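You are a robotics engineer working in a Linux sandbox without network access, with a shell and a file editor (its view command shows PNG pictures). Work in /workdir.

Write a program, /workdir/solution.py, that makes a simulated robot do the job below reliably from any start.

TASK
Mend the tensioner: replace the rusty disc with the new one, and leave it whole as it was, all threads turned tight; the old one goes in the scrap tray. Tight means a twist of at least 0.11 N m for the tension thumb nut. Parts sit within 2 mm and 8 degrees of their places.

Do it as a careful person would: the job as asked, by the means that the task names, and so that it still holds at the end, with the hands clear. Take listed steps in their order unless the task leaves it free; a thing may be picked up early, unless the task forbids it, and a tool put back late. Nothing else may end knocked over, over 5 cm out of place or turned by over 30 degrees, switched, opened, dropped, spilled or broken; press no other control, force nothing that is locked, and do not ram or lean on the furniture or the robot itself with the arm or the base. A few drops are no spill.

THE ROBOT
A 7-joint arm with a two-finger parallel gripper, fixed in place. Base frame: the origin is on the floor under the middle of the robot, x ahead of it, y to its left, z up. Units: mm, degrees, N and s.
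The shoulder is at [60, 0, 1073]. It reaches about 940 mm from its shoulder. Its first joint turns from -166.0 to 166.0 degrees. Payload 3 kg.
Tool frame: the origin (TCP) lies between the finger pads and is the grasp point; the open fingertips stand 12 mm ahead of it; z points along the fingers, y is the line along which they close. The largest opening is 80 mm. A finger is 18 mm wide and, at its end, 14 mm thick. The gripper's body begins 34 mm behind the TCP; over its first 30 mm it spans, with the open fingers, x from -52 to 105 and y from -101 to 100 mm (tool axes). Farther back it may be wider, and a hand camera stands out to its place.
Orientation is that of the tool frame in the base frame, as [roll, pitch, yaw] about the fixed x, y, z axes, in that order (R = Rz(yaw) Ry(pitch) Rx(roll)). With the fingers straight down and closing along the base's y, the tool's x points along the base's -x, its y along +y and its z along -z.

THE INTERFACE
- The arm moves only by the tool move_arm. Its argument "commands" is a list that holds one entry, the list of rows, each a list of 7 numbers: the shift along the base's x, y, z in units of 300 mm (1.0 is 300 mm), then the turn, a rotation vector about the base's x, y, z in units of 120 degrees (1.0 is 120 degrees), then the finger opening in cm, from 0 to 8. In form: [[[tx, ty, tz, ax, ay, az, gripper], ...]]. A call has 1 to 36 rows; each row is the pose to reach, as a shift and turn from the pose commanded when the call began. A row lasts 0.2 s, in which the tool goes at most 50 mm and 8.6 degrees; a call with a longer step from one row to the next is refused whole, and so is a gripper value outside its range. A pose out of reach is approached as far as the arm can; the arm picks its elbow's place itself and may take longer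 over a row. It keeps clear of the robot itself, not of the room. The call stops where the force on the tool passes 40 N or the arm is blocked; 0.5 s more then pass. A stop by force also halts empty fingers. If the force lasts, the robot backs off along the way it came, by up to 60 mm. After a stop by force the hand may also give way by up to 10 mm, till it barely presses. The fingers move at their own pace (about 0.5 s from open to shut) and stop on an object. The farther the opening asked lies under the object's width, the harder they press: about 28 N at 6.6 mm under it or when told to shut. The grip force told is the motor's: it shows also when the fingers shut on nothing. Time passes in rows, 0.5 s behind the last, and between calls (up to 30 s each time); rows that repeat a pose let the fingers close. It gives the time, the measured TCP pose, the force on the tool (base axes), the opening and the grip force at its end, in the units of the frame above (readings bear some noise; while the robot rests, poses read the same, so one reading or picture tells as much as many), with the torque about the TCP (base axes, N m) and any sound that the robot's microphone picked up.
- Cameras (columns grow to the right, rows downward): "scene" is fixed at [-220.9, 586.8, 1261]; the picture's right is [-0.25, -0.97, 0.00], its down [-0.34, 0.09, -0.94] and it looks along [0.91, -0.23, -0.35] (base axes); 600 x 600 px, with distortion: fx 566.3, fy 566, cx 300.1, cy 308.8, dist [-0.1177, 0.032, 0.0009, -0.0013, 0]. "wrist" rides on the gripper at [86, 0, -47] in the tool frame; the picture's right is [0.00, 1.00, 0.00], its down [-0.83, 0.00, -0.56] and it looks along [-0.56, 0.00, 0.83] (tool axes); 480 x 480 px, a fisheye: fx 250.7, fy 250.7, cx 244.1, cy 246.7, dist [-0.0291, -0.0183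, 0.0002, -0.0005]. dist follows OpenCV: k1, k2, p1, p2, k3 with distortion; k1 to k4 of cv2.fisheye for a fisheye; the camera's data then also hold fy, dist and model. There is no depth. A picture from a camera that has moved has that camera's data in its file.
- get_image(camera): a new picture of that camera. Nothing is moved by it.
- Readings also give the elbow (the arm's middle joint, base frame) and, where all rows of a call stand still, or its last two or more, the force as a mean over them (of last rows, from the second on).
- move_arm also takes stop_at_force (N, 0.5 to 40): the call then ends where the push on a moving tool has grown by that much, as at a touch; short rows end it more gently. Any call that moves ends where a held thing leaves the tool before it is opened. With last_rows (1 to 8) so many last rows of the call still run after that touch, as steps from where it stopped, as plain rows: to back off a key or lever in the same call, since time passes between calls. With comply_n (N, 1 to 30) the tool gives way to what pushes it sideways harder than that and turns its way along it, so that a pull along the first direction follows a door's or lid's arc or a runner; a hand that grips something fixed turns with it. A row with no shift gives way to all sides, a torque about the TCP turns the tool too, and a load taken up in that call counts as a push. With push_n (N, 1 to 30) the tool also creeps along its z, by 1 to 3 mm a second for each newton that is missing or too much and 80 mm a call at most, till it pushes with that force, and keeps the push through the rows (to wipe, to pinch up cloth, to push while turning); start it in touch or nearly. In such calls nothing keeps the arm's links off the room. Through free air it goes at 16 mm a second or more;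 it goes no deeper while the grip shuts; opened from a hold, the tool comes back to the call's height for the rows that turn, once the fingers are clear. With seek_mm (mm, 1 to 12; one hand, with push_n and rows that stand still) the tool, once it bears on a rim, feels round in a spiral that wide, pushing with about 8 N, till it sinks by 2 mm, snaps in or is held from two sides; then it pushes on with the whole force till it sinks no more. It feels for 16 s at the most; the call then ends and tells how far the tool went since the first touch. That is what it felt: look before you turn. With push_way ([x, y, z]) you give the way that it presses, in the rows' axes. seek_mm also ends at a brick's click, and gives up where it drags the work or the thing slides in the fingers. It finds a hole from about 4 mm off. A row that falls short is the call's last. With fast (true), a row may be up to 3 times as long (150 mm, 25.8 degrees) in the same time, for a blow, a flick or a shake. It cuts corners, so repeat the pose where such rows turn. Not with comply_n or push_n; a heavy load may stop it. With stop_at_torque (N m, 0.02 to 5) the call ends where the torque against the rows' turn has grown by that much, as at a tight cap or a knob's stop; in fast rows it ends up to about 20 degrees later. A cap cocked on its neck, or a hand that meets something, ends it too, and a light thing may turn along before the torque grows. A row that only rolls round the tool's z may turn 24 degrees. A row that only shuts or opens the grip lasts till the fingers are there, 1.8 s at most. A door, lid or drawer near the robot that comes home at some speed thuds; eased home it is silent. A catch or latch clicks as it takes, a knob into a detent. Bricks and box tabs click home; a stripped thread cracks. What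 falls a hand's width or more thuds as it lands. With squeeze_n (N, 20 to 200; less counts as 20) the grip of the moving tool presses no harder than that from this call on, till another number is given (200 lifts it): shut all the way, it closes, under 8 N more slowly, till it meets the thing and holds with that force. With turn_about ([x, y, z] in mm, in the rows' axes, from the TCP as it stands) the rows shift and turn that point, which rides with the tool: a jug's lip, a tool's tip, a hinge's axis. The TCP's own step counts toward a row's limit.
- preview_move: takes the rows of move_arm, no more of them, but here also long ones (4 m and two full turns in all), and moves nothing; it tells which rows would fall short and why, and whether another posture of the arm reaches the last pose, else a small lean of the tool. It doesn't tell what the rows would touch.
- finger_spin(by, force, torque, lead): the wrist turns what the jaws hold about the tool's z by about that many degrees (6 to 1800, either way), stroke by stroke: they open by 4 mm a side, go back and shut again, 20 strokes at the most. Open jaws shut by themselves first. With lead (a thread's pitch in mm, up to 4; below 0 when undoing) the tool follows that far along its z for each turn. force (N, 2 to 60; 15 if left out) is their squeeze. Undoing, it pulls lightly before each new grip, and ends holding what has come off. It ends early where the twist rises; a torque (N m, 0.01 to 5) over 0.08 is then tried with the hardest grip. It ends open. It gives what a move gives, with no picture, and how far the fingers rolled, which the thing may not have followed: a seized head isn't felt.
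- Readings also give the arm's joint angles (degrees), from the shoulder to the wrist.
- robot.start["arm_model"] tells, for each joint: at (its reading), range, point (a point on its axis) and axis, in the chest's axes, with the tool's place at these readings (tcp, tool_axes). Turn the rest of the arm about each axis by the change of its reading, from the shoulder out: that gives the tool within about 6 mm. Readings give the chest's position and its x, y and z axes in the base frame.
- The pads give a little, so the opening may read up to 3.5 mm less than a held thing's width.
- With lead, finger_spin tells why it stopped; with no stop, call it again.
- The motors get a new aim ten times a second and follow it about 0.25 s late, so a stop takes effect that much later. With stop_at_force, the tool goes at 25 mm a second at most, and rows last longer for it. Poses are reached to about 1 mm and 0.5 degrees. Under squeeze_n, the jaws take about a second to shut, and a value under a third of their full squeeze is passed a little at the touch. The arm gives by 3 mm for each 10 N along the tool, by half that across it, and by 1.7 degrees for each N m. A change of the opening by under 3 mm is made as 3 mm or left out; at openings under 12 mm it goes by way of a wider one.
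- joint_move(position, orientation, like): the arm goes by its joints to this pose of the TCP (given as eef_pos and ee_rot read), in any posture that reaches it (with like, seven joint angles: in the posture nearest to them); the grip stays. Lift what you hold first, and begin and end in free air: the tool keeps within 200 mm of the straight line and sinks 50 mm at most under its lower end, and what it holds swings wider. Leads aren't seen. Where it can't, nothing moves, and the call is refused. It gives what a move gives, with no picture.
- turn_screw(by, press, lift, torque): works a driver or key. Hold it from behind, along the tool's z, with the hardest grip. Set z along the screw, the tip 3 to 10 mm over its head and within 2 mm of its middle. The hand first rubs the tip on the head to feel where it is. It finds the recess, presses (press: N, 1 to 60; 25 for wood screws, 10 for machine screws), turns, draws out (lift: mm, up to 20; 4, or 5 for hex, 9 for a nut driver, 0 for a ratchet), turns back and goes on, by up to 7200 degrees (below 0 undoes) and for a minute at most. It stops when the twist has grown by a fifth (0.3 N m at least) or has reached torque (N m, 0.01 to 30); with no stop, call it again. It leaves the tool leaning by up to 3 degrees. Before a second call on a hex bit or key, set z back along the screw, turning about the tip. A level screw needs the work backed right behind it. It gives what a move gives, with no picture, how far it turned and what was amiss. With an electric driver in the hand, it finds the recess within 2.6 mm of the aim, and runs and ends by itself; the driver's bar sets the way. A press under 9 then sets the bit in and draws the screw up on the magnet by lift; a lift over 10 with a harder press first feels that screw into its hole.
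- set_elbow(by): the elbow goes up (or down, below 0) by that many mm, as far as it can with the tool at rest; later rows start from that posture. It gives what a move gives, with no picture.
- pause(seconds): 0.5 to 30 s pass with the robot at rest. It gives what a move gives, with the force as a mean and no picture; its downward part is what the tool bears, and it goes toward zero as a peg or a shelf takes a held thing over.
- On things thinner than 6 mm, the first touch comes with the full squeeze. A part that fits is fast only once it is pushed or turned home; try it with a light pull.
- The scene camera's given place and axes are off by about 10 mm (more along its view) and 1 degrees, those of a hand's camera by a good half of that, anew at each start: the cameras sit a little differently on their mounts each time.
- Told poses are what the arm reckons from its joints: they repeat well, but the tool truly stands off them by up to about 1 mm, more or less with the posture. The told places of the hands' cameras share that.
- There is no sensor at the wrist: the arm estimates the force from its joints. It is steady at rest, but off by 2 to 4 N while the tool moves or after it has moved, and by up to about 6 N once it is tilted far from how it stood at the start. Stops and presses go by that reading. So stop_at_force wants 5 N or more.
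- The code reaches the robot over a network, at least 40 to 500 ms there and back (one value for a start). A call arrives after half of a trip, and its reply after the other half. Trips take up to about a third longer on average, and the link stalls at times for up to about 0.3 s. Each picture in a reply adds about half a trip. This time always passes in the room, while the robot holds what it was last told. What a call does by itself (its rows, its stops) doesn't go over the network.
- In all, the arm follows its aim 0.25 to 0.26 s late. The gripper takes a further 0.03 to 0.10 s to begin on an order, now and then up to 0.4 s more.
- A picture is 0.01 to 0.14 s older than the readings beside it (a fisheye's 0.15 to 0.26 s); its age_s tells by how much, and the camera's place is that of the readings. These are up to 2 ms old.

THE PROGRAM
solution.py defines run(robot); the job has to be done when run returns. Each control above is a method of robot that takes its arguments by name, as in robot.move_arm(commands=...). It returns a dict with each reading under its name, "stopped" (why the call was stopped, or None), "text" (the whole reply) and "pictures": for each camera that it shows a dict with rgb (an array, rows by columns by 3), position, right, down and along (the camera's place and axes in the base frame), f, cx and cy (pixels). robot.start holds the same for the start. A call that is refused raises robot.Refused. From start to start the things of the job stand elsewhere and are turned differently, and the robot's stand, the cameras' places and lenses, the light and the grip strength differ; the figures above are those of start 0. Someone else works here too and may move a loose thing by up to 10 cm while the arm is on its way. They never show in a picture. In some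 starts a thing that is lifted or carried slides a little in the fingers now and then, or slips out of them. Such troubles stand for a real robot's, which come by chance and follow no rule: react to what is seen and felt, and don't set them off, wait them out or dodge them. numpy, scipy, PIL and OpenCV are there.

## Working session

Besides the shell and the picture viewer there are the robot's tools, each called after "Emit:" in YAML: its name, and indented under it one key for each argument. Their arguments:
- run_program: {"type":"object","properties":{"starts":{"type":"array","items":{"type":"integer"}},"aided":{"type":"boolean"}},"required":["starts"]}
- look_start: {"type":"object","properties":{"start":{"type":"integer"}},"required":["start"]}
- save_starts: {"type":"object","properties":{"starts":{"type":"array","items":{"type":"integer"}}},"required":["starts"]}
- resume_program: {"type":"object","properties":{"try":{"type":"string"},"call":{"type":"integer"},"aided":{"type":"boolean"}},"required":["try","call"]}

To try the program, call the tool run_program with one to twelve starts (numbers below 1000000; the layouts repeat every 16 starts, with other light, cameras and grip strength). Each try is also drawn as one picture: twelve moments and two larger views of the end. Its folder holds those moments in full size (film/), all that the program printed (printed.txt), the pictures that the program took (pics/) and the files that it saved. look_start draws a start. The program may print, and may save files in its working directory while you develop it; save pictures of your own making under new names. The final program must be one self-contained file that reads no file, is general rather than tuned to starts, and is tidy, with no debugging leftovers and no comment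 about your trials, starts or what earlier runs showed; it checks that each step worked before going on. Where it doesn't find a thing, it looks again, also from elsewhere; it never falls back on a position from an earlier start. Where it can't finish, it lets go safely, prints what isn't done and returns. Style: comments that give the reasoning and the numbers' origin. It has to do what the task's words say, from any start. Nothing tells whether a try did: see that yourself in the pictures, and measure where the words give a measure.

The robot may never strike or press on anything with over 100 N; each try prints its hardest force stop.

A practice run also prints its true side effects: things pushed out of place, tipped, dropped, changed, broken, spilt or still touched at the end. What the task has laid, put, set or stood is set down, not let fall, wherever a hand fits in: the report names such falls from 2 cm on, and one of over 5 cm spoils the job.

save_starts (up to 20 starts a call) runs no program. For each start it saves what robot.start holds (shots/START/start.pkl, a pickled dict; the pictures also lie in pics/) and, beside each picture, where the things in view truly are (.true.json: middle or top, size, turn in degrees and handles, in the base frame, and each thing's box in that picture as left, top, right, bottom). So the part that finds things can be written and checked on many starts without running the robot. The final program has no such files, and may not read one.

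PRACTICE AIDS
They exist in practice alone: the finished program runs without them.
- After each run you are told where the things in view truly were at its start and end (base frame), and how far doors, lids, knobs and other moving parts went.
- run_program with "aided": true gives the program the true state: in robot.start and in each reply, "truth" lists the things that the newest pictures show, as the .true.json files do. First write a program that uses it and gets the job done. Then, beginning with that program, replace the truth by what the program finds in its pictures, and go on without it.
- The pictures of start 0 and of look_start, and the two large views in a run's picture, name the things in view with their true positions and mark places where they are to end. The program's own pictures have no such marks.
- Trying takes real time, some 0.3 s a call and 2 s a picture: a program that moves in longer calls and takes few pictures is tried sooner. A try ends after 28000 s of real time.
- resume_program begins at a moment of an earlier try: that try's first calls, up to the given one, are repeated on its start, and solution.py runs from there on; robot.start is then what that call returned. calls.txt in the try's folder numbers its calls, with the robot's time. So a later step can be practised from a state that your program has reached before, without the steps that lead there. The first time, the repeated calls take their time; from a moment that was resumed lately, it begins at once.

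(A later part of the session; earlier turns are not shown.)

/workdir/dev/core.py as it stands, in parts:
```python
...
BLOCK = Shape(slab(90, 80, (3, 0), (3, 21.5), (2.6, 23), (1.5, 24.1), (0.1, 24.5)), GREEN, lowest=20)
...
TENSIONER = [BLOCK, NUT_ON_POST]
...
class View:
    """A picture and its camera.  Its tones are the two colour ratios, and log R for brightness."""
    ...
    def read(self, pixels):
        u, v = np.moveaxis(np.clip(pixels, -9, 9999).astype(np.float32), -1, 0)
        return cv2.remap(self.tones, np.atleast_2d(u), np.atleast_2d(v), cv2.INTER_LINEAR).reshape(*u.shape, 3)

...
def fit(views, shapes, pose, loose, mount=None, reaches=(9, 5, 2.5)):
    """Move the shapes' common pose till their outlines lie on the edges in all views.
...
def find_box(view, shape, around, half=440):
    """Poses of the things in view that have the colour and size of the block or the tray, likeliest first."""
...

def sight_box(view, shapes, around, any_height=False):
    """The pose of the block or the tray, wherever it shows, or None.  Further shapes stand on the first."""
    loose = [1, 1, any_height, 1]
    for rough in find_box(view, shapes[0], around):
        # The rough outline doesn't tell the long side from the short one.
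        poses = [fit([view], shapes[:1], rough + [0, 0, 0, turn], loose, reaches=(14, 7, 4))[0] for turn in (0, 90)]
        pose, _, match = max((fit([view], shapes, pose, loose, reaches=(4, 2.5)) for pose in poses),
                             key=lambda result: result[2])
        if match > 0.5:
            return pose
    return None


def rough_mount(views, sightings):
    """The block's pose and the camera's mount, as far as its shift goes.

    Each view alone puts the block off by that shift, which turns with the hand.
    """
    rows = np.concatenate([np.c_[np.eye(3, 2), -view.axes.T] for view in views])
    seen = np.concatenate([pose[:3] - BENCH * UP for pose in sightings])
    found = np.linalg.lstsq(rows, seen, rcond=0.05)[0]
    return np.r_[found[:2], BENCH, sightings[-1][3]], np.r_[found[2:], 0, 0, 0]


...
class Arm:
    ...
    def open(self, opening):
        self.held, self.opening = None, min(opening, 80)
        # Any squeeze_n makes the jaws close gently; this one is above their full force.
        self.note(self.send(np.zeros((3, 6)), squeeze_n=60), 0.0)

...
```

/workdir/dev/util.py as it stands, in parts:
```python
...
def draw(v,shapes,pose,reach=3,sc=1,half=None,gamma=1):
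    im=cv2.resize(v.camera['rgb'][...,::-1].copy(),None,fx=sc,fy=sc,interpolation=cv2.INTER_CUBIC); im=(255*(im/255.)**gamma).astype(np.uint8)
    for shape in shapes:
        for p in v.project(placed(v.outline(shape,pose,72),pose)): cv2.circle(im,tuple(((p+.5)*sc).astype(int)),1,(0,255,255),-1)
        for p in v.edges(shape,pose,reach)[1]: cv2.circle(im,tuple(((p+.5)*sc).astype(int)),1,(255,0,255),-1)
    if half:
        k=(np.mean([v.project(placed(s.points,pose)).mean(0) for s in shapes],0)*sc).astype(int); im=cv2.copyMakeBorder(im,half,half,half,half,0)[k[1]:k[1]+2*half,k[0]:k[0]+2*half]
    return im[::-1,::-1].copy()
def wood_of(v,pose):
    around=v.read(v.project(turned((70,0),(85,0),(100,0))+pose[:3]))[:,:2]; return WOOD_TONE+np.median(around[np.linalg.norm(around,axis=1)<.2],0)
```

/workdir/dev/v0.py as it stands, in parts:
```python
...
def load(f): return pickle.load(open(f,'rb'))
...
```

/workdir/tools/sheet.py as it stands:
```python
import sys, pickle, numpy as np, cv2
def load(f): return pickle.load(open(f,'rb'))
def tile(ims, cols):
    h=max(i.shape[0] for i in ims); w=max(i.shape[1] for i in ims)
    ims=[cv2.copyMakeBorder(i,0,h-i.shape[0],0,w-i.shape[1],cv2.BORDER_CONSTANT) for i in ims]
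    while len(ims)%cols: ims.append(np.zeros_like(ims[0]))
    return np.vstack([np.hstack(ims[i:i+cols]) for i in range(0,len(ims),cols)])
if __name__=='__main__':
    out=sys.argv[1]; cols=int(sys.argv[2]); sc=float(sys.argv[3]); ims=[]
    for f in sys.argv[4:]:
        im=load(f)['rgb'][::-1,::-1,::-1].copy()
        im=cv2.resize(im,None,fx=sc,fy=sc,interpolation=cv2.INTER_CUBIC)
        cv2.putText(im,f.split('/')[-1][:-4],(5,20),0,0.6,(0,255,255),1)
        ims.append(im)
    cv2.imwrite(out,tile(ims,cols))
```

```bash
cd /workdir; sed -n 480,1000p dev/core.py
```

```text
    # -- looking

    def look(self):
        return View(self.arm.picture(), self.wood, self.mount)

    def over(self, spot, height):
        return np.r_[spot[:2], self.block[2] + height]

    def ahead(self, along, left):
        """A shift in the hand's working directions: away from the robot, and to its left."""
        return spun(np.array([-along, -left, 0.0]), self.yaw)

    def rise(self, height):
        self.arm.go(np.r_[self.arm.aim[:2], max(height, self.arm.aim[2])])

    def look_down_on(self, spot, yaw):
        """A picture from above everything.  The camera leans forward, so the hand stands 60 mm short."""
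        height = BENCH + SURVEY
        self.rise(height)
        self.arm.go(within_reach(np.r_[spot[:2], height] + spun(np.array([60.0, 0, 0]), yaw)), yaw=yaw)
        return self.look()

    def sight_block(self):
        """Find the block roughly: where the first pictures suggest, else all along the arm's reach."""
        views = [View(picture) for picture in self.robot.start['pictures'].values()]
        floor_plan = np.r_[SHOULDER[:2], BENCH]
        spots = [pose for view in views for pose in find_box(view, BLOCK, floor_plan, 900)
                 if 300 < apart(pose, SHOULDER) < 900]
        spots += [floor_plan + spun(np.array([650.0, 0, 0]), bearing) for bearing in (0, 35, 70, 100, -35, -70)]
        for spot in spots:
            yaw = 180 + np.degrees(np.arctan2(*(spot[:3] - SHOULDER)[1::-1]))
            view = self.look_down_on(spot, yaw)
            pose = sight_box(view, TENSIONER, np.r_[spot[:2], BENCH], any_height=True)
            if pose is not None:
                bearing = 180 + np.degrees(np.arctan2(*(pose[:3] - SHOULDER)[1::-1]))
                self.yaw = bearing + wrapped(pose[3] - bearing, 90)
                around = view.read(view.project(turned((70, 0), (85, 0), (100, 0)) + pose[:3]))[:, :2]
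                wood = around[np.linalg.norm(around, axis=1) < 0.2]
                self.wood = self.wood + (np.median(wood, axis=0) if len(wood) else 0)
                self.block = np.r_[pose[:2], BENCH, pose[3]]
                return View(view.camera, self.wood)
        raise Stuck('no tensioner in sight')

    def calibrate(self):
        """Fit the camera's mount on block and nut: turns about the post fix its axis, shifts the camera's aim."""
        self.mount = np.zeros(6)
        views, sightings = [self.sight_block()], []
        for left, height, turn in ((0, 210, 0), (0, 210, 170), (0, CRUISE, 170), (0, CRUISE, 85),
                                   (0, CRUISE, -85), (70, 200, 0), (0, CRUISE, 0)):
            self.arm.go(self.over(self.block, height) + self.ahead(0, left), yaw=self.yaw + turn)
            views.append(self.look())
            sightings.append(sight_box(views[-1], TENSIONER, self.block, any_height=True))
            if sightings[-1] is None:
                return False
            if len(sightings) > 1:
                self.block, mount = rough_mount(views[1:], sightings)
        self.block, mount, match = fit(views, [BLOCK], self.block, [1, 1, 0, 1], mount, (12, 6, 3))
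        if match < 0.4:
            return False        # the views disagree: the block has been moved meanwhile
        # Pictures can't tell a high bench from a low camera, but a touch can.
        self.block[2] = self.touch_nut() - NUT_TOP
        self.block, self.mount, match = fit(views, TENSIONER, self.block, [1, 1, 0, 1], mount, (6, 4, 2.5))
        return match > 0.3 and abs(self.block[2] - BENCH) < 10

    def find_tensioner(self):
        if not any(self.calibrate() for _ in range(TRIES)):
            raise Stuck("the pictures don't agree on the tensioner's place")

    def touch_nut(self):
        """The height of the nut's top, felt with the shut fingertips."""
        self.arm.open(0)
        self.arm.go(self.over(self.block, NUT_TOP + FINGERTIP + 12))
        self.arm.move(self.over(self.block, NUT_TOP + FINGERTIP - 12), step=1.5, guarded=True)
        top = self.arm.position[2] - FINGERTIP
        self.rise(self.block[2] + CRUISE)
        self.arm.open(NUT.width + 15)
        return top

    def refit(self, view, shape, pose):
        """The block's or the tray's pose in a new view: near the last one, or wherever else it shows."""
        if pose is not None:
            near, _, match = fit([view], [shape], pose, [1, 1, 0, 1])
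            if match > 0.6:
                return near
        return sight_box(view, [shape], self.block)

    def survey(self):
        """Map the bench afresh."""
        for along, left in (0, 0), (0, 150), (0, -150):
            view = self.look_down_on(self.block[:3] + self.ahead(along, left), self.yaw)
            block, tray = self.refit(view, BLOCK, self.block), self.refit(view, TRAY, self.tray)
            if block is not None and tray is not None:
                self.block, self.tray = block, tray
                self.plan = Plan(view, block)
                self.to_clutter = self.plan.gaps(~self.plan.bare())
                self.to_tall = self.plan.gaps(self.plan.tall(tray))
                self.arm.go(within_reach(self.over(block, SURVEY)), self.over(block, CRUISE))
                return view
        raise Stuck('the tensioner or the scrap tray is out of sight')

    def find_supplies(self):
        """Nothing is taken apart before the spare has been seen."""
        self.survey()
        self.lies[NEW] = self.block[:3]
        self.locate(NEW)

    def hover_over_post(self):
        """Come to rest right over the post.  The block stands loose, so its place is taken anew each time."""
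        for _ in range(TRIES):
            self.travel(self.block, CRUISE)
            block = self.refit(self.look(), BLOCK, self.block)
            if block is None or apart(block, self.block) > 10:
                self.survey()
                continue
            self.block = block
            if apart(block, self.arm.position) < 4:
                return
        raise Stuck("the tensioner's place can't be fixed")

    def inspect(self, part, spot):
        """Look at a spot from two heights; returns the foot of the part if it lies there."""
        if apart(spot, SHOULDER) > reach_at(self.block[2] + FINGERTIP):
            return None
        yaw, room = self.roomiest_yaw(spot)
        if room < -4:
            return None
        self.travel(spot, CRUISE, yaw)
        views = [self.look()]
        pose, _, _ = fit(views, [part.shape], np.r_[spot[:3], 0], [1, 1, 0, 0], reaches=(12, 6))
        pose, _, match = fit(views, [part.shape], pose, [1, 1, 1, 0], reaches=(6, 3))
        if match < 0.5 or not -12 < pose[2] - self.block[2] < 35:
            return None
        self.arm.go(pose[:3] + 65 * UP)
        views.append(self.look())
        pose, _, _ = fit(views, [part.shape], pose, [1, 1, 1, 0], reaches=(14, 7, 4, 2.5))
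        # Two views give the height to 1 mm, enough to tell what the part rests on.
        levels = self.block[2] + (np.array([TRAY_FLOOR]) if self.in_tray(pose) else LEVELS)
        level = levels[np.abs(levels - pose[2]).argmin()]
        if abs(level - pose[2]) < 4:
            pose[2] = level
        pose, _, match = fit(views[1:], [part.shape], pose, [1, 1, 0, 0], reaches=(6, 2.5))
        if match < 0.65:
            return None
        if part in (DISC, NEW) and shows_hollow(views[1], pose) != (part is DISC):
            return None
        return pose[:3]

    def suspects(self, part):
        """Where the part may be: its last place, then like patches in views from high up, nearest first."""
        last = self.lies[part]
        if apart(last, self.block) > 25:
            yield last
        for along, left in (0, 0), (0, 150), (0, -150), (130, 0), (0, 300):
            view = self.look_down_on(last + self.ahead(along, left), self.yaw)
            plan = Plan(view, self.block + np.r_[8 * UP, 0], cell=1.5)
            taken = [self.block] + [spot for other, spot in self.lies.items() if other is not part]
            spots = [pose for pose, _ in plan.patches(part.shape.colour, 100, 1600)
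                     if min(apart(pose, other) for other in taken) > 20]
            for spot in sorted(spots, key=lambda spot: apart(spot, last)):
                spot, _, match = fit([view], [part.shape], spot, [1, 1, 0, 0], reaches=(5, 3, 2))
                if match > 0.6:
                    self.arm.go(within_reach(self.over(self.block, SURVEY)), self.over(self.block, CRUISE))
                    yield spot[:3]
                    self.travel(self.block, CRUISE)

    def locate(self, part):
        """Find a part that is off the post, and end with the hand above it."""
        for spot in self.suspects(part):
            foot = self.inspect(part, spot)
            if foot is not None:
                self.lies[part] = foot
                return foot
        raise Stuck(f"the {part.name} isn't to be found, right side up and within reach")

    # -- planning

    def room(self, spots, yaw):
        """The least gap between the hand's body and anything tall, with the TCP at these spots."""
        return self.plan.value(self.to_tall, spots[..., None, :3] + spun(HAND, yaw)).min(-1)

    def in_tray(self, points, margin=0.0):
        local = spun(points[..., :3] - self.tray[:3], -self.tray[3])
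        return np.all(np.abs(local[..., :2]) < TRAY_INSIDE / 2 - margin, axis=-1)

    def yaws(self):
        return self.yaw + np.arange(-90, 166, 15.0)

    def roomiest_yaw(self, spot):
        """The yaw that leaves the hand enough room at a spot with the least turn, and that room."""
        yaw = max(self.yaws(), key=lambda yaw: min(self.room(spot, yaw), 15) - 0.02 * abs(yaw - self.yaw))
        return yaw, self.room(spot, yaw)

    def free_spot(self):
        """Bare bench near the tensioner, with room for the open fingers (37 mm) and the hand above them."""
        spots = self.plan.points[::4, ::4].reshape(-1, 3)
        spots = spots[(apart(spots, self.block) < 330) & (apart(spots, SHOULDER) < reach_at(self.block[2]) - 10)]
        gap = self.plan.value(self.to_clutter, spots)
        for other in self.lies.values():
            gap = np.minimum(gap, apart(spots, other) - 10)
        gap = np.minimum(gap, self.room(spots, self.yaw) + 25)
        spots, gap = spots[gap > 30], gap[gap > 30]
        if not len(spots):
            raise Stuck('no free place on the bench')
        return self.over(spots[np.argmax(10 * np.minimum(gap, 45) - apart(spots, self.block))], 0)

    def tray_spot(self):
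        """Spot and yaw with the open fingers inside the tray and the hand clear of its neighbours."""
        half = np.array([FINGER[0] / 2, RUSTY.width / 2 + 3 + FINGER[1], 0])
        fingers = half * np.array([(1, 1, 0), (1, -1, 0), (-1, 1, 0), (-1, -1, 0)])
        shifts = np.array([(x, y, TRAY_FLOOR) for x in range(-30, 31, 2) for y in range(-20, 21, 2)], float)
        spots = placed(shifts, self.tray)
        choices = []
        for yaw in self.yaws():
            fits = self.in_tray(spots[:, None] + spun(fingers, yaw), 4).all(1)
            fits &= apart(spots, SHOULDER) < reach_at(self.block[2] + FINGERTIP)
            score = np.minimum(self.room(spots, yaw), 25) - 0.15 * apart(spots, self.tray) - 0.02 * abs(yaw - self.yaw)
            choices += [(score[i], i, yaw) for i in np.flatnonzero(fits)]
        if not choices:
            raise Stuck('the scrap tray is out of reach')
        _, best, yaw = max(choices)
        return spots[best], yaw

    # -- handling

    def travel(self, spot, height, yaw=None):
        """Up, across and down.  The hand turns only over the post, where its sweep is known to be free."""
        yaw = self.yaw if yaw is None else yaw
        way = [self.over(self.arm.aim, CRUISE)] if self.arm.aim[2] < self.block[2] + CRUISE - 5 else []
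        if abs(wrapped(yaw - self.arm.yaw)) > 10:
            if way or apart(self.arm.aim, self.block) > 5:
                self.arm.go(*way, self.over(self.block, CRUISE))
            self.arm.go(self.over(self.block, CRUISE), yaw=yaw)
            way = []
        way += [self.over(spot, CRUISE)] + [self.over(spot, height)] * (height != CRUISE)
        self.arm.go(*way, yaw=yaw)

    def bring(self, part, deliver, yaw=None):
        """Take a part from wherever it is and deliver it, starting over if it gets away."""
        for _ in range(2 * TRIES):
            try:
                held = self.pick_up(part) if part in self.lies else self.take_off(part, yaw)
                if held and deliver(part):
                    return
            except Slipped:
                print(f'The {part.name} slipped out of the fingers.')
                if apart(self.arm.position, self.block) < 15:
                    self.lies.pop(part, None)       # most likely it is back on the post
                else:
                    self.lies[part] = self.over(self.arm.position, 0)
        raise Stuck(f"the {part.name} won't go where it should")

    def close_on(self, part, foot, bite):
        """From above the part, lower the open fingers around it and grip."""
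        self.arm.move(foot + (FINGERTIP + bite) * UP, step=4, guarded=True)
        self.hang = self.arm.position[2] - foot[2]
        if self.hang < FINGERTIP + bite + 2 and self.arm.grip(part):
            return True
        self.arm.open(part.width + 15)
        return False

    def take_off(self, part, yaw=None):
        """Lift a part off the post."""
        self.hover_over_post()
        self.arm.open(part.width + 15)
        if yaw is not None:
            self.travel(self.block, CRUISE, yaw)
        for higher in 0, 0.8:       # too deep a grip takes the wider part below
            foot = self.over(self.block, self.nut_foot if part is NUT else part.seat)
            if self.close_on(part, foot, part.bite + higher):
                break
            self.arm.go(foot + (FINGERTIP + 10) * UP)
        else:
            self.rise(self.block[2] + CRUISE)
            self.lies[part] = self.block[:3]        # not on the post, so it has fallen beside it
            return False
        if part is NUT:
            self.unscrew()
        self.arm.go(self.over(self.arm.aim, CRUISE), step=10)
        return True

    def pick_up(self, part):
        """Pick a part up from the bench, the tray or its peg."""
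        self.rise(self.block[2] + 65)
        self.arm.open(part.width + 15)
        foot = self.locate(part)
        # On a peg's collar, the fingertips can reach below the part for a safer hold.
        bite = -3.0 if foot[2] - self.block[2] == LEVELS[2] else 0.7
        self.arm.go(foot + (FINGERTIP + 22) * UP)
        if not self.close_on(part, foot, bite):
            return False
        self.arm.go(self.arm.aim + 15 * UP, step=5)     # slowly, till it is off any peg
        del self.lies[part]
        return True

    def set_down(self, part, spot):
        """From above a spot, lower the part till it bears and let go; tells whether it got there."""
        rest = spot + max(self.hang, FINGERTIP) * UP
        self.arm.go(rest + 28 * UP)
        self.arm.move(rest + 9 * UP, step=5, guarded=True)
        if not self.arm.reply['stopped']:
            self.arm.move(rest - 4 * UP, step=2, guarded=True)
        # A part that has slid in the fingers bears a few mm early; any earlier, something is in the way.
        if self.arm.position[2] > rest[2] + 9:
            self.rise(self.block[2] + CRUISE)
            return False
        self.arm.open(self.arm.width + 6)
        self.lies[part] = spot
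        self.arm.go(self.arm.aim + 50 * UP, step=12)
        return True

    def set_aside(self, part):
        for _ in range(TRIES):
            spot = self.free_spot()
            self.travel(spot, 90)
            view = self.look()
            ground = view.read(view.project(turned((8, 0), (16, 0), (24, 0)) + spot))[:, :2]
            if np.mean(np.linalg.norm(ground, axis=1) < 0.2) > 0.9 and self.set_down(part, spot):
                self.locate(part)
                return True
            self.survey()
        raise Stuck(f'no place to set the {part.name} down')

    def scrap(self):
        self.hover_over_post()
        self.survey()
        self.bring(RUSTY, self.lay_in_tray, self.tray_spot()[1])

    def lay_in_tray(self, part):
        for _ in range(TRIES):
            spot, yaw = self.tray_spot()
            self.travel(spot, 125, yaw)
            tray = self.refit(self.look(), TRAY, self.tray)
            if tray is not None and apart(tray, self.tray) < 5 and self.set_down(part, spot):
                return self.in_tray(self.locate(part), part.width / 2 - 3)
            self.travel(self.block, CRUISE)
            self.survey()
        raise Stuck(f"the {part.name} can't be laid in the tray")

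    def thread_on(self, part):
        """Lower a part over the post to its seat, or the nut to the start of the thread, and let go."""
        seat = THREAD_START if part is NUT else part.seat
        # A part that has slid in the fingers bears early, but one that rests on the post's tip earlier still.
        slack = 2.5 if part is NUT else 6.0
        yaw = self.arm.yaw          # as it was picked up, so that it goes on turned as it was
        for _ in range(2):
            self.hover_over_post()
            self.travel(self.block, CRUISE, yaw)
            home = self.over(self.block, seat + self.hang)
            self.arm.go(self.over(self.block, POST_TIP + self.hang + 7))
            self.arm.move(home - 1.5 * UP, step=1.7, guarded=True)
            if self.arm.position[2] > home[2] + slack:
                self.arm.seek()
            if self.arm.position[2] < home[2] + slack + 1:
                self.arm.open(self.arm.width + 12)
                if part is not NUT:
                    self.arm.go(self.over(self.arm.aim, CRUISE), step=12)
                return True
            self.arm.go(self.over(self.arm.aim, CRUISE), step=10)
        self.set_aside(part)        # it sits askew in the fingers: grip it anew
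        return False

    # -- the thread

    def follow_nut(self, rolled):
        """Between runs of strokes, put the open hand back on the post's axis, level with the nut."""
        self.nut_foot = np.clip(self.nut_foot + rolled / 360 * PITCH, NUT.seat, THREAD_START)
        self.arm.go(self.over(self.block, self.nut_foot + FINGERTIP + NUT.bite), step=3)

    def unscrew(self):
        """Spin the nut off and end holding it.  It has six turns; if it takes more, the fingers are slipping."""
        for run in range(8):
            rolled = self.arm.spin(-720, force=20 if run < 4 else 45)
            if self.arm.width < NUT.width + 2:
                self.nut_foot = THREAD_START
                if not self.arm.grip(NUT):
                    self.arm.open(NUT.width + 15)
                    raise Slipped
                return
            self.follow_nut(rolled)
        raise Stuck("the thumb nut won't come off")

    def twist_borne(self):
        """Twist the nut a little further; the torque that goes as the jaws open is what the thread bore."""
        if not self.arm.grip(NUT):
            self.arm.open(NUT.width + 12)
            return 0.0
        self.arm.move(yaw=self.arm.yaw - 4)
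        loaded = self.arm.reply['ft_torque'][2]
        self.arm.open(NUT.width + 12)
        return loaded - self.arm.reply['ft_torque'][2]

    def tighten(self):
        """Run the nut down till it bears 0.16 N m: the 0.11 asked, and the reading's noise."""
        for _ in range(8):
            rolled = self.arm.spin(720, force=20, torque=0.2)
            stopped = self.arm.reply['stopped']
            self.follow_nut(-rolled)
            if stopped and any(self.twist_borne() > 0.16 for _ in range(3)):
                return True
        return False

    def screw_on(self):
        for _ in range(TRIES):
            self.bring(NUT, self.thread_on)
            self.nut_foot = THREAD_START
            self.follow_nut(0)
            tight = self.tighten()
            self.rise(self.block[2] + CRUISE)
            self.hover_over_post()
            # Back at its old height, the nut is square on its thread, with every part seated under it.
            top = self.touch_nut() - self.block[2]
            if tight and abs(top - NUT_TOP) < 1.5:
                return
            self.nut_foot = np.clip(top - NUT_TOP + NUT.seat, NUT.seat, THREAD_START)
        raise Stuck("the thumb nut won't seat tight")

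    def withdraw(self):
        """Set down whatever is held, and take the hand clear."""
        try:
            if self.arm.held:
                self.set_aside(self.arm.held)
        except (Stuck, Slipped):
            pass
        if not self.arm.held:
            self.arm.open(max(self.arm.width, 45))
        self.arm.move(np.r_[self.arm.aim[:2], max(self.arm.aim[2], BENCH + 220)])


def run(robot):
    job = Job(robot)
    steps = list(job.steps())
    try:
        while steps:
            steps[0][1]()
            steps.pop(0)
        print('Done: the new disc is in, the nut is tight and the rusty disc lies in the tray.')
    except (Stuck, robot.Refused) as trouble:
        print(f'Stopped: {trouble}.  Not done: ' + '; '.join(name for name, _ in steps) + '.')
    job.withdraw()
```

```bash
cd /workdir; cat dev/t9.py dev/util.py dev/wrap.py dev/build.sh tools/brief.sh
```

```text
import sys; sys.path.insert(0,'dev'); sys.path.insert(0,'tools')
from core import *
import pickle,glob,time
from sheet import tile,load
np.set_printoptions(precision=2,suppress=True,linewidth=200)
DIRS=sorted(glob.glob('runs/014_start*'))+['runs/013_start3','runs/013_start8','runs/013_start10']
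cal=load('dev/cal.pkl'); ims=[]; store={}
for d in DIRS:
    t=time.time()
    j=Job.__new__(Job); j.wood=WOOD_TONE; j.mount=np.zeros(6); j.lies={}; j.tray=None; j.yaw=225.
    P=lambda n:load(f'{d}/{n}.pkl')
    v=View(P('s0')); x=cal[d]
    pose=sight_box(v,TENSIONER,np.r_[x[6:8],820],True)
    out=[(pose-x[6:10])[:3]]
    around=v.read(v.project(turned((70,0),(85,0),(100,0))+pose[:3]))[:,:2]; j.wood=j.wood+np.median(around[np.linalg.norm(around,axis=1)<.2],0)
    views=[View(v.camera,j.wood)]; ss=[]; pose[2]=820
    for n in ['c0','c5','c4','c3','c2','s1','c1']:
        views.append(View(P(n),j.wood)); ss.append(sight_box(views[-1],TENSIONER,pose,True))
        if len(ss)>1: pose,mount=rough_mount(views[1:],ss)
        if len(ss) in(2,7): out+=[(pose-x[6:10])[:2]]
    pose,mount,m0=fit(views,[BLOCK],pose,[1,1,0,1],mount,(12,6,3))
    pose,mount,m=fit(views,[BLOCK,NUT_ON_POST],pose,[1,1,0,1],mount,(6,4,2.5)); j.block,j.mount=pose,mount
    store[d]=(pose,mount,j.wood)
    out+=[round(m0,2),round(m,2),(pose-x[6:10])[:2],mount-x[:6]]
    v=View(P('s0'),j.wood,mount); j.tray=j.refit(v,TRAY,None); tr=[q for q in v.camera['truth'] if q['name']=='scrap tray'][0]
    out+=['\n     tray',j.tray[:2]-tr['top'][:2],round(wrapped(j.tray[3]-tr['yaw'],180),1),round(fit([v],[TRAY],j.tray,[1,1,0,1])[2],2)]
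    j.plan=Plan(v,pose); j.to_clutter=j.plan.gaps(~j.plan.bare()); j.to_tall=j.plan.gaps(j.plan.tall(j.tray))
    im=cv2.remap(v.camera['rgb'],*np.moveaxis(v.project(j.plan.points).astype(np.float32),-1,0),cv2.INTER_LINEAR)[...,::-1].copy()
    im[(j.to_clutter<0)]//=2; im[j.to_tall<0,2]=200
    px=lambda p:tuple(((spun(p[:3]-pose[:3],-pose[3])[:2]+440)/2).astype(int))
    j.lies[NEW]=pose[:3]+j.ahead(-40,122)
    try:
      for part in NUT,SPRING,WASHER,DISC: j.lies[part]=j.free_spot(); cv2.circle(im,px(j.lies[part]),7,(0,255,255),1)
    except Stuck as e: out+=[e]
    s,yaw=j.tray_spot(); out+=[round(yaw),j.room(s,yaw).round()]
    for p in spun(HAND,yaw)+s: cv2.circle(im,px(p),1,(255,255,0),-1)
    if np.cos(np.radians(pose[3]+45))<0: im=im[::-1,::-1]
    im=im[::-1][110:340,30:420].copy(); cv2.putText(im,d[14:],(5,20),0,.6,(0,255,255),1); ims.append(im)
    ms=[]
    for n in ['spring_above','disc_post','nut_post']:
        try: b,_,m=fit([View(P(n),j.wood,mount)],[BLOCK],pose,[1,1,0,1]); ms+=[(b-pose)[:2],round(m,2)]
        except FileNotFoundError: pass
    print(d[9:],*out,*ms,round(time.time()-t,1))
cv2.imwrite('view/a.png',tile(ims,4)); pickle.dump(store,open('dev/cal2.pkl','wb'))
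import sys; sys.path.insert(0,'dev'); sys.path.insert(0,'tools')
from core import *
import pickle,glob,time,json,re
from sheet import tile,load
np.set_printoptions(precision=2,suppress=True,linewidth=200)
def pics(d): return sorted(glob.glob(f'{d}/pics/*_wrist.png'))
def pic(f):
    p=json.load(open(f[:-4]+'.json')); p['rgb']=cv2.imread(f)[...,::-1].copy()
    for k in ('position','right','down','along'): p[k]=np.array(p[k])
    return p
def draw(v,shapes,pose,reach=3,sc=1,half=None,gamma=1):
    im=cv2.resize(v.camera['rgb'][...,::-1].copy(),None,fx=sc,fy=sc,interpolation=cv2.INTER_CUBIC); im=(255*(im/255.)**gamma).astype(np.uint8)
    for shape in shapes:
        for p in v.project(placed(v.outline(shape,pose,72),pose)): cv2.circle(im,tuple(((p+.5)*sc).astype(int)),1,(0,255,255),-1)
        for p in v.edges(shape,pose,reach)[1]: cv2.circle(im,tuple(((p+.5)*sc).astype(int)),1,(255,0,255),-1)
    if half:
        k=(np.mean([v.project(placed(s.points,pose)).mean(0) for s in shapes],0)*sc).astype(int); im=cv2.copyMakeBorder(im,half,half,half,half,0)[k[1]:k[1]+2*half,k[0]:k[0]+2*half]
    return im[::-1,::-1].copy()
def wood_of(v,pose):
    around=v.read(v.project(turned((70,0),(85,0),(100,0))+pose[:3]))[:,:2]; return WOOD_TONE+np.median(around[np.linalg.norm(around,axis=1)<.2],0)


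# ================================================================ practice logging (not part of the final program)
import sys, time, traceback, functools
np.set_printoptions(precision=1, suppress=True, linewidth=220)
LOG = None
def log(*a): print(*a, file=LOG)
NAMES = {'release washer': 'washer', 'beehive spring': 'spring', 'tension thumb nut': 'nut', 'rusty disc': 'rusty', 'tensioner block': 'block', 'pegboard': 'board', 'tensioner leaflet': 'leaflet'}
PLAIN = ('clock', 'eef', 'ee_rot', 'wrist_f', 'ft_t', 'gripper_w', 'finger_f', 'joint', 'elbow', 'chest', 'mean f', 'fingers rolled', 'strokes')
class Spy:
    def __init__(s, robot):
        s.r = robot; s.start = robot.start; s.Refused = robot.Refused; s.n = 0; s.last = {}; s.pics = 0; s.reply = robot.start; s.rel = {}; s.watch(robot.start)
    def key(s, t):
        n = t['name']
        if n == 'disc':
            return 'new' if t['tilt'] > 90 else 'disc'
        if n == 'scrap tray': return 'tray' if 'centre' in t else None
        return NAMES.get(n)
    def watch(s, r):
        done = set()
        for t in r.get('truth') or []:
            k = s.key(t)
            if not k or 'centre' not in t: continue
            if k in done: k += '2'
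            done.add(k)
            c = np.array(t['centre']); rel = c - s.reply['eef_pos']
            if np.linalg.norm(rel) < 13 and s.reply['finger_force'] > 3 and k not in ('tray', 'block'):
                rel = np.r_[rel, t['tilt']]
                if k not in s.rel or np.abs(rel - s.rel[k]).max() > 1.6: log('      T inhand', k, rel); s.rel[k] = rel
            elif k not in s.last or np.linalg.norm(c - s.last[k]['centre']) > 1.8 or k in s.rel or abs(t['tilt'] - s.last[k]['tilt']) > 3:
                log('      T', k, c, 'yaw', t['yaw'], 'tilt', t['tilt']); s.rel.pop(k, None)
            s.last[k] = t
    def __getattr__(s, name):
        def call(**k):
            s.n += 1
            r = getattr(s.r, name)(**k)
            if name == 'get_image': s.pics += 1; log(f'    #{s.n} picture {s.pics}')
            else:
                s.reply = r
                o = {a: b for a, b in k.items() if a != 'commands'}
                if name != 'pause': log(f"    #{s.n} t={r['clock']} {name[:6]} {len(k['commands'][0]) if 'commands' in k else ''} {o or ''} p={r['eef_pos']} r={r['ee_rot']} w={r['gripper_width']} F={r['wrist_force']} Tz={r['ft_torque'][2]}", r.get('fingers rolled', ''), (r['stopped'] or '')[:90])
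                for l in r['text'].split('\n'):
                    if l.strip() and not l.startswith(PLAIN) and 'as much as was asked' not in l and 'camera' not in l and 'picture' not in l and not (r['stopped'] and r['stopped'][:30] in l): log('      TEXT', l[:170])
            s.watch(r); return r
        return call
def short(v):
    if isinstance(v, Part): return v.name
    if isinstance(v, (Shape, View)) or callable(v): return '.'
    if isinstance(v, (tuple, list)): return '(' + ' '.join(map(short, v)) + ')'
    if isinstance(v, (float, np.floating)): return f'{v:.2f}'
    return str(v)
def traced(name, f, enter):
    @functools.wraps(f)
    def g(*a, **k):
        if enter: log('>', name, *[short(v) for v in a[1:]])
        v = f(*a, **k)
        if v is not None: log('  <', name, short(v))
        return v
    return g
for _n in 'calibrate touch_nut survey hover_over_post inspect locate bring take_off pick_up set_down set_aside lay_in_tray thread_on unscrew twist_borne tighten withdraw'.split():
    if hasattr(Job, _n): setattr(Job, _n, traced(_n, getattr(Job, _n), True))
for _n in 'free_spot tray_spot refit close_on roomiest_yaw'.split():
    if hasattr(Job, _n): setattr(Job, _n, traced(_n, getattr(Job, _n), False))
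fit = traced('fit', fit, False)
real_run = run
def run(robot):
    global LOG
    LOG = open('log.txt', 'w', buffering=1)
    try: real_run(Spy(robot))
    except Exception: log(traceback.format_exc()); raise
    log('cpu', time.process_time())
#!/bin/sh
cd /workdir; cat dev/core.py dev/wrap.py $1 > solution.py; python3 -c "import solution" && echo built
#!/bin/sh
# brief.sh log [from-line] : contacts, grips, truth and decisions only
tail -n +${2:-1} $1 | grep -v "picture\|< fit\|< refit\|> hover\|> locate\|< locate\|roomiest\|> bring\|< take_off\|< set_\|< close_on True\|< pick_up True\|< thread_on True" | grep -v "move_a [0-9]*  p=.*Tz=[-0-9.]*  $" | sed -e "s/{'stop_at_force': 7.0}/G/; s/{'squeeze_n': 60}/J/; s/ move_a / /; s/ r=\[[^]]*\]//; s/: the force on the tool changed.*//; s/np.float64//; s/^ *//" | cut -c1-170
```

View /workdir/start0/pics/000_scene.png

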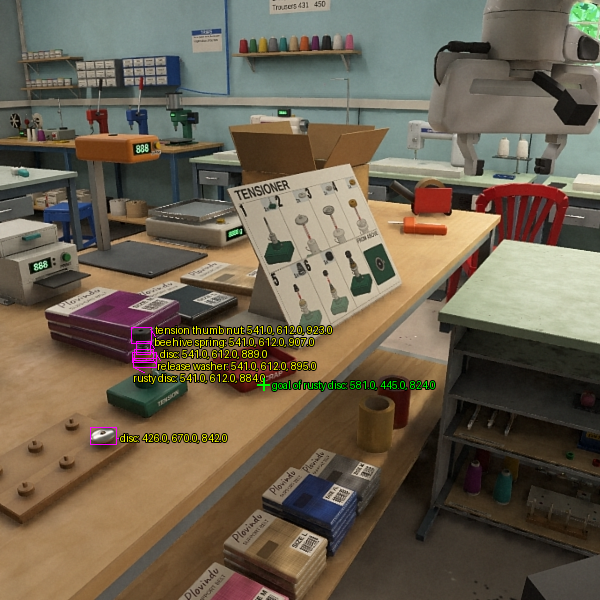

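View /workdir/runs/015_start10/film.png

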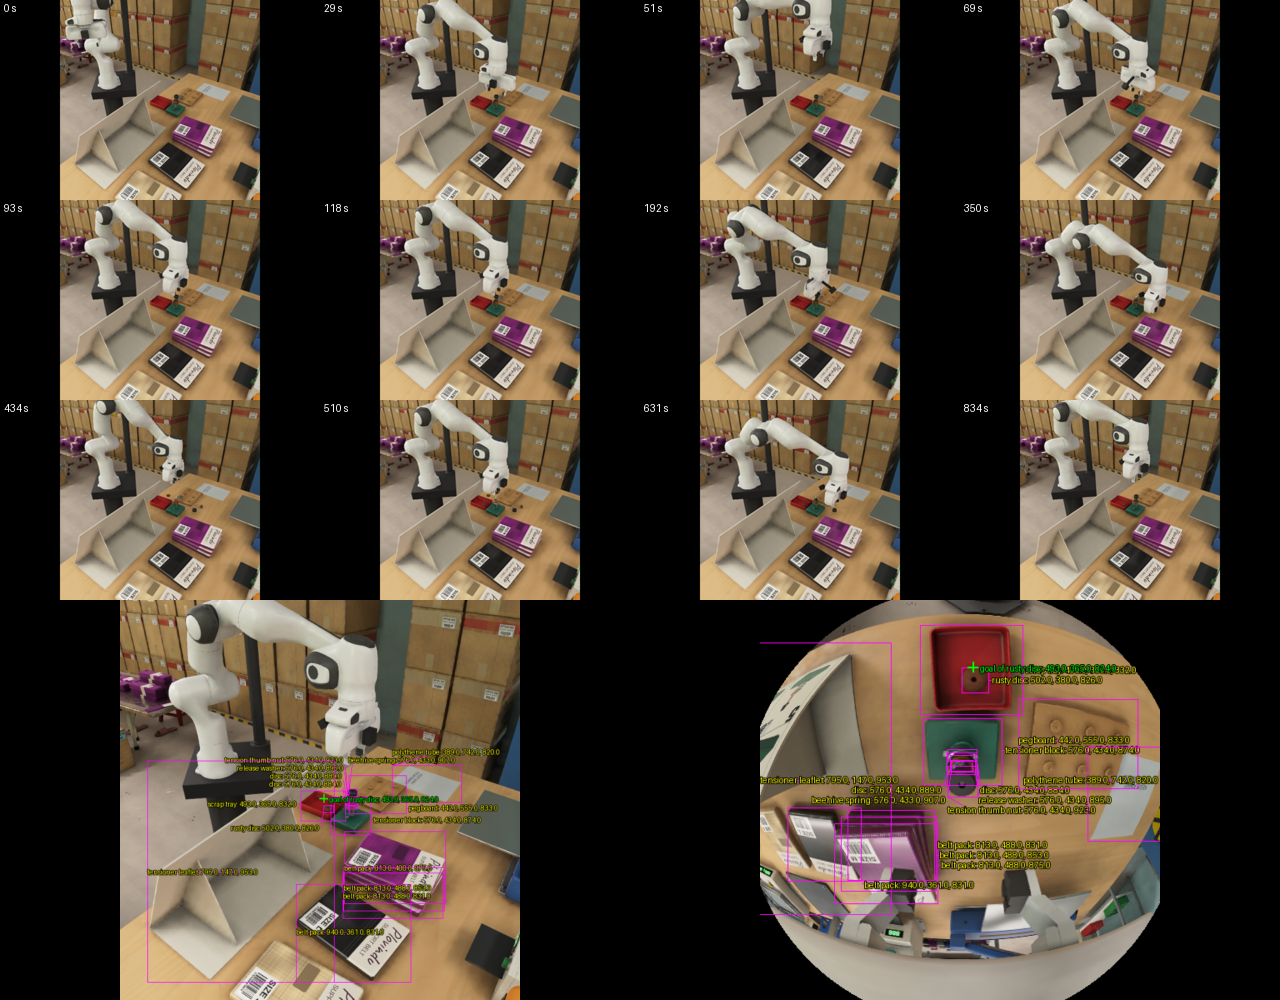

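```bash
cd /workdir; python3 - <<'E'
s=open('dev/core.py').read()
old=s[s.index("def sight_box("):s.index("def rough_mount(")]
new='''def sight_box(view, shapes, around, any_height=False, yaw=None):
    """The pose of the block or the tray, wherever it shows, or None.  Further shapes stand on the first."""
    loose = [1, 1, any_height, 1]
    for rough in find_box(view, shapes[0], around):
        # The rough outline doesn't tell the long side from the short one.
        guesses = [np.r_[rough[:3], guess] for guess in ([rough[3], rough[3] + 90] if yaw is None else [yaw])]
        poses = [fit([view], shapes[:1], guess, loose, reaches=(14, 7, 4))[0] for guess in guesses]
        pose, _, match = max((fit([view], shapes, pose, loose, reaches=(6, 4, 2.5)) for pose in poses),
                             key=lambda result: result[2])
        if match > 0.5:
            return pose
    return None


'''
s=s.replace(old,new)
s=s.replace("sightings.append(sight_box(views[-1], TENSIONER, self.block, any_height=True))","sightings.append(sight_box(views[-1], [BLOCK], self.block, any_height=True, yaw=self.block[3]))")
open('dev/core.py','w').write(s)
t=open('dev/t9.py').read()
t=t.replace("ss.append(sight_box(views[-1],TENSIONER,pose,True))","ss.append(sight_box(views[-1],[BLOCK],pose,True,pose[3]))")
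open('dev/t9.py','w').write(t)
E
export OMP_NUM_THREADS=1 OPENBLAS_NUM_THREADS=1; python3 dev/t9.py 2>&1 | cut -c1-220
```

```text
start1 [  0.24   0.13 -10.25] [ 0.15 -0.09] [ 0.93 -0.39] 0.65 0.75 [-0.07  0.05] [ 0.44  0.1   0.71 -0.01  0.13 -0.06] 
     tray [ 0.73 -0.42] 0.8 0.99 150 32.0 [0.43 0.5 ] 0.8 [0.3 0.1] 0.86 [1.29 0.35] 0.82 4.2
start11 [1.94 0.96 4.73] [-0.24 -0.29] [0.83 0.03] 0.68 0.66 [-0.06 -0.01] [-0.08  0.46  0.54 -0.13 -0.01  0.09] 
     tray [ 2.68 -1.56] 0.1 0.94 270 26.0 [-0.11  0.12] 0.78 [-0.07 -0.28] 0.82 [-0.3  -0.02] 0.78 4.1
start12 [-5.49 -5.25 -2.04] [-0.05  0.1 ] [ 0.64 -0.33] 0.7 0.71 [-0.04  0.07] [-0.03  0.31  0.47 -0.07 -0.    0.03] 
     tray [ 0.9  -0.66] 0.5 1.0 150 29.0 [-0.07 -0.36] 0.82 [ 0.63 -0.02] 0.86 [ 0.82 -0.53] 0.82 4.3
start13 [ 6.2   2.11 -1.34] [ 0.19 -0.17] [ 0.71 -0.36] 0.7 0.76 [-0.09  0.02] [ 0.28  0.14  0.64 -0.04  0.09 -0.1 ] 
     tray [1.34 0.07] 0.5 0.97 135 26.0 [-0.79 -0.46] 0.78 [-1.09 -0.22] 0.86 [-0.91 -0.49] 0.78 4.2
start14 [-3.07  5.63 -0.97] [-0.03 -0.  ] [0.79 0.03] 0.68 0.62 [0.02 0.02] [-0.18  0.55  0.6  -0.17 -0.08  0.29] 
     tray [ 0.82 -0.89] 1.3 0.9 225 6.0 [-0.02  0.02] 0.78 [-0.12  0.24] 0.86 [ 0.38 -0.13] 0.78 4.0
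start15 [ 2.19 -0.54  0.69] [-0.03 -0.14] [ 0.84 -0.1 ] 0.65 0.69 [-0.07  0.04] [ 0.25  0.12  0.61 -0.01  0.07 -0.13] 
     tray [ 0.85 -0.84] -0.3 0.99 390 26.0 [-0.    0.25] 0.78 [0.17 0.28] 0.82 [0.93 0.69] 0.8 3.6
start2 [ 7.96  9.64 -9.7 ] [0.04 0.05] [0.41 0.07] 0.71 0.69 [-0.    0.02] [ 0.31  0.34  0.94 -0.07  0.09 -0.14] 
     tray [ 0.33 -0.88] 0.5 0.99 225 31.0 [0.12 0.25] 0.82 [-0.06  0.26] 0.88 [-0.23  0.38] 0.82 4.3
start4 [10.27  9.44  0.8 ] [-0.02 -0.2 ] [ 0.68 -0.14] 0.68 0.64 [0.01 0.03] [ 0.59  0.16  0.72  0.01  0.17 -0.23] 
     tray [1.53 1.01] -0.4 0.83 225 18.0 [-0.25  0.24] 0.81 [0.07 0.1 ] 0.83 [-0.04  0.18] 0.81 4.2
start5 [  7.     3.19 -11.59] [-0.1  -0.08] [ 0.87 -0.22] 0.65 0.71 [-0.08  0.05] [ 0.06 -0.35 -0.13  0.12  0.01 -0.18] 
     tray [-1.05  0.62] -0.5 0.97 135 26.0 [ 0.24 -0.28] 0.78 [0.19 0.25] 0.86 [0.27 0.23] 0.84 4.0
start6 [-2.87 -0.43  3.67] [0.01 0.  ] [ 0.57 -0.08] 0.67 0.64 [0.01 0.05] [ 0.22  0.32  0.84 -0.07  0.07 -0.08] 
     tray [-0.45  0.47] 0.2 1.0 225 8.0 [-0.01 -0.11] 0.8 [0.34 0.06] 0.86 [ 0.21 -0.09] 0.78 3.5
start7 [-8.95  1.7  17.95] [-0.21 -0.24] [ 0.06 -0.08] 0.7 0.69 [0.05 0.1 ] [ 0.49  0.19  0.8   0.02  0.16 -0.24] 
     tray [0.91 0.2 ] 0.6 0.85 315 26.0 [ 0.26 -0.15] 0.84 3.3
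start9 [ 0.35  2.23 -4.87] [0.17 0.11] [0.64 0.12] 0.68 0.73 [-0.05  0.02] [ 0.02  0.03  0.08 -0.02  0.01  0.01] 
     tray [ 0.82 -0.84] -0.2 0.97 390 22.0 [-0.2   1.03] 0.84 [-0.06 -0.09] 0.86 [-0.06  0.19] 0.8 4.0
start3 [  8.93  10.5  -12.08] [-0.1   0.15] [ 0.66 -0.15] 0.68 0.64 [0.03 0.04] [ 0.45  0.21  0.94 -0.03  0.14 -0.2 ] 
     tray [1.18 0.01] 1.0 0.96 255 7.0 [-0.18 -0.05] 0.8 [ 0.07 -0.11] 0.85 [0.01 0.1 ] 0.82 3.5
Traceback (most recent call last):
  File "/workdir/dev/t9.py", line 19, in <module>
    if len(ss)>1: pose,mount=rough_mount(views[1:],ss)
                             ~~~~~~~~~~~^^^^^^^^^^^^^^
  File "/workdir/dev/core.py", line 330, in rough_mount
    seen = np.concatenate([pose[:3] - BENCH * UP for pose in sightings])
                           ~~~~^^^^
TypeError: 'NoneType' object is not subscriptable
```

```bash
cd /workdir; cat > dev/t14.py <<'E'
from util import *
cal=load('dev/cal.pkl'); d='runs/013_start8'; x=cal[d]
P=lambda n:load(f'{d}/{n}.pkl')
v=View(P('s0')); pose=sight_box(v,TENSIONER,np.r_[x[6:8],820],True); print(pose,x)
w=wood_of(v,pose); pose[2]=820; ims=[]
for n in ['c0','c5','c4','c3','c2','s1','c1']:
    v=View(P(n),w); r=find_box(v,BLOCK,pose); print(n,v.eye,r)
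    for q in r:
        p,_,m=fit([v],[BLOCK],np.r_[q[:3],pose[3]],[1,1,1,1],reaches=(14,7,4,6,4,2.5)); print('   ',p,m)
    ims.append(draw(v,[BLOCK],p))
cv2.imwrite('view/a.png',tile(ims,4))
E
export OMP_NUM_THREADS=1 OPENBLAS_NUM_THREADS=1; PYTHONPATH=dev python3 dev/t14.py
```

```text
Traceback (most recent call last):
  File "/workdir/dev/t14.py", line 1, in <module>
    from util import *
  File "/workdir/dev/util.py", line 2, in <module>
    from core import *
  File "/workdir/dev/core.py", line 14, in <module>
    import cv2
ModuleNotFoundError: No module named 'cv2'
```

View /workdir/view/a.png

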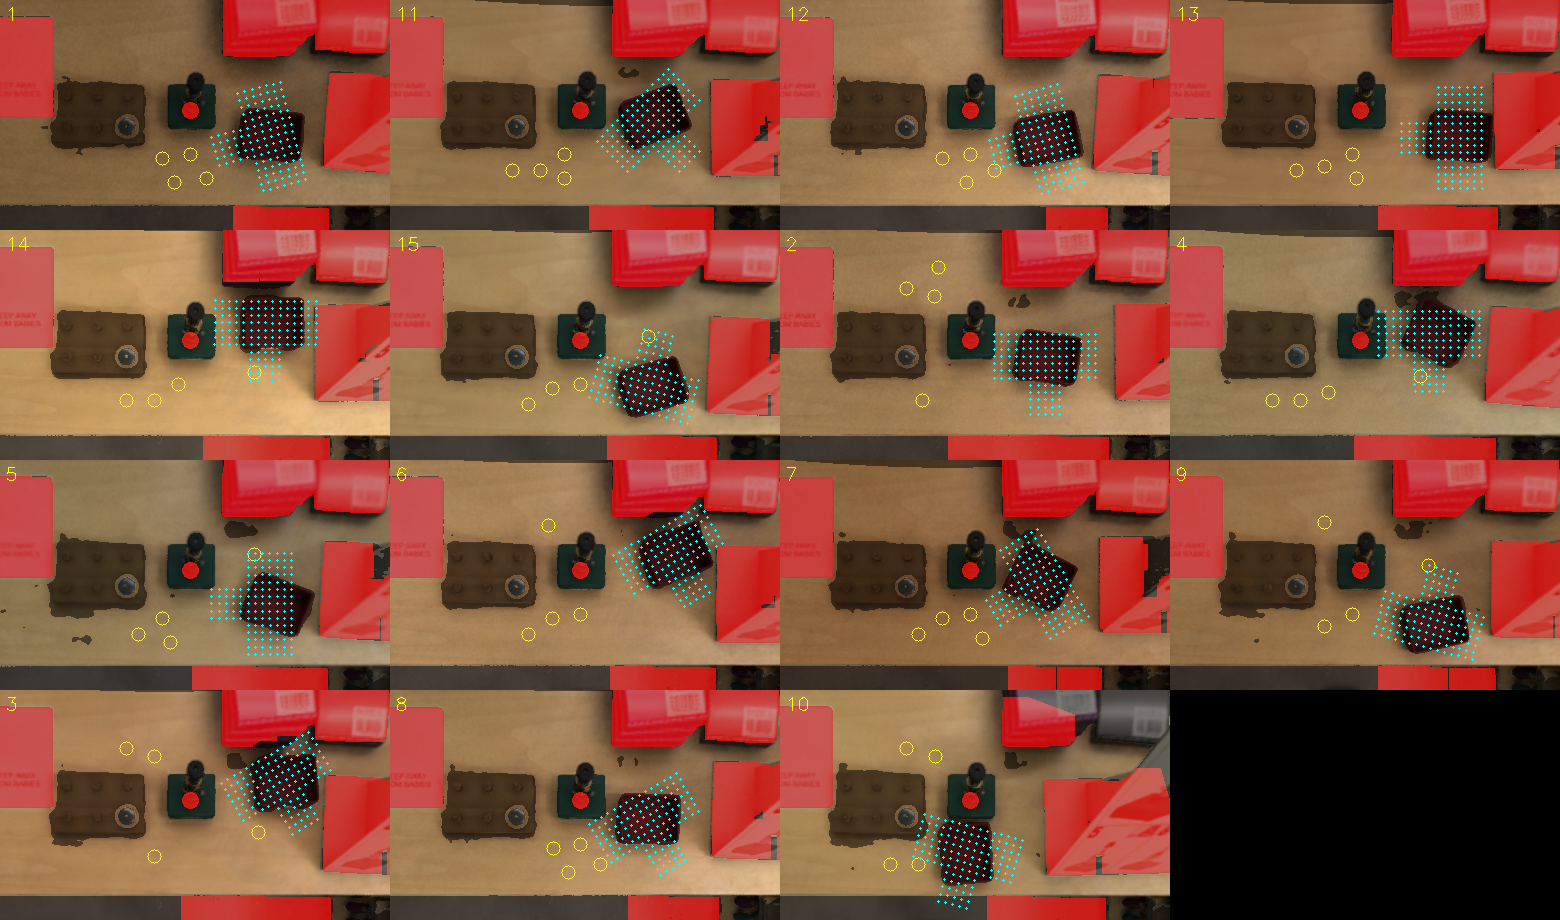

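```bash
cd /workdir; export OMP_NUM_THREADS=1 OPENBLAS_NUM_THREADS=1; python3 dev/t14.py
```

```text
[503.06 646.97 819.25 134.86] [ -5.62   0.02   2.54   0.35  -0.5   -0.2  506.08 646.63 820.   -45.05]
c0 [ 443.4  582.9 1066.9] [array([501.06, 646.47, 820.  , 135.  ])]
    [501.88 646.92 820.96 134.9 ] 0.8431372549019608
c5 [ 574.5  692.4 1067.7] [array([511.56, 644.97, 820.  , 135.  ])]
    [510.15 645.14 821.11 134.99] 0.8431372549019608
c4 [ 576.6  695.8 1007.1] [array([512.31, 645.72, 820.  , 135.  ])]
    [510.27 644.68 821.7  135.17] 0.8
c3 [ 561.5  581.3 1007.6] [array([506.31, 641.21, 820.  , 135.  ])]
    [504.96 641.98 822.36 135.01] 0.75
c2 [ 440.6  702.2 1007.7] [array([506.31, 651.72, 820.  , 135.  ])]
    [506.9  651.09 822.06 134.78] 0.8269230769230769
s1 [ 314.4  647.3 1097. ] [array([498.81, 645.72, 820.  , 135.  ])]
    [487.76 640.01 846.75 139.27] 0.4411764705882353
c1 [ 445.2  586.2 1007.6] [array([500.31, 645.72, 820.  , 135.  ])]
    [501.36 647.32 821.83 134.81] 0.78
```

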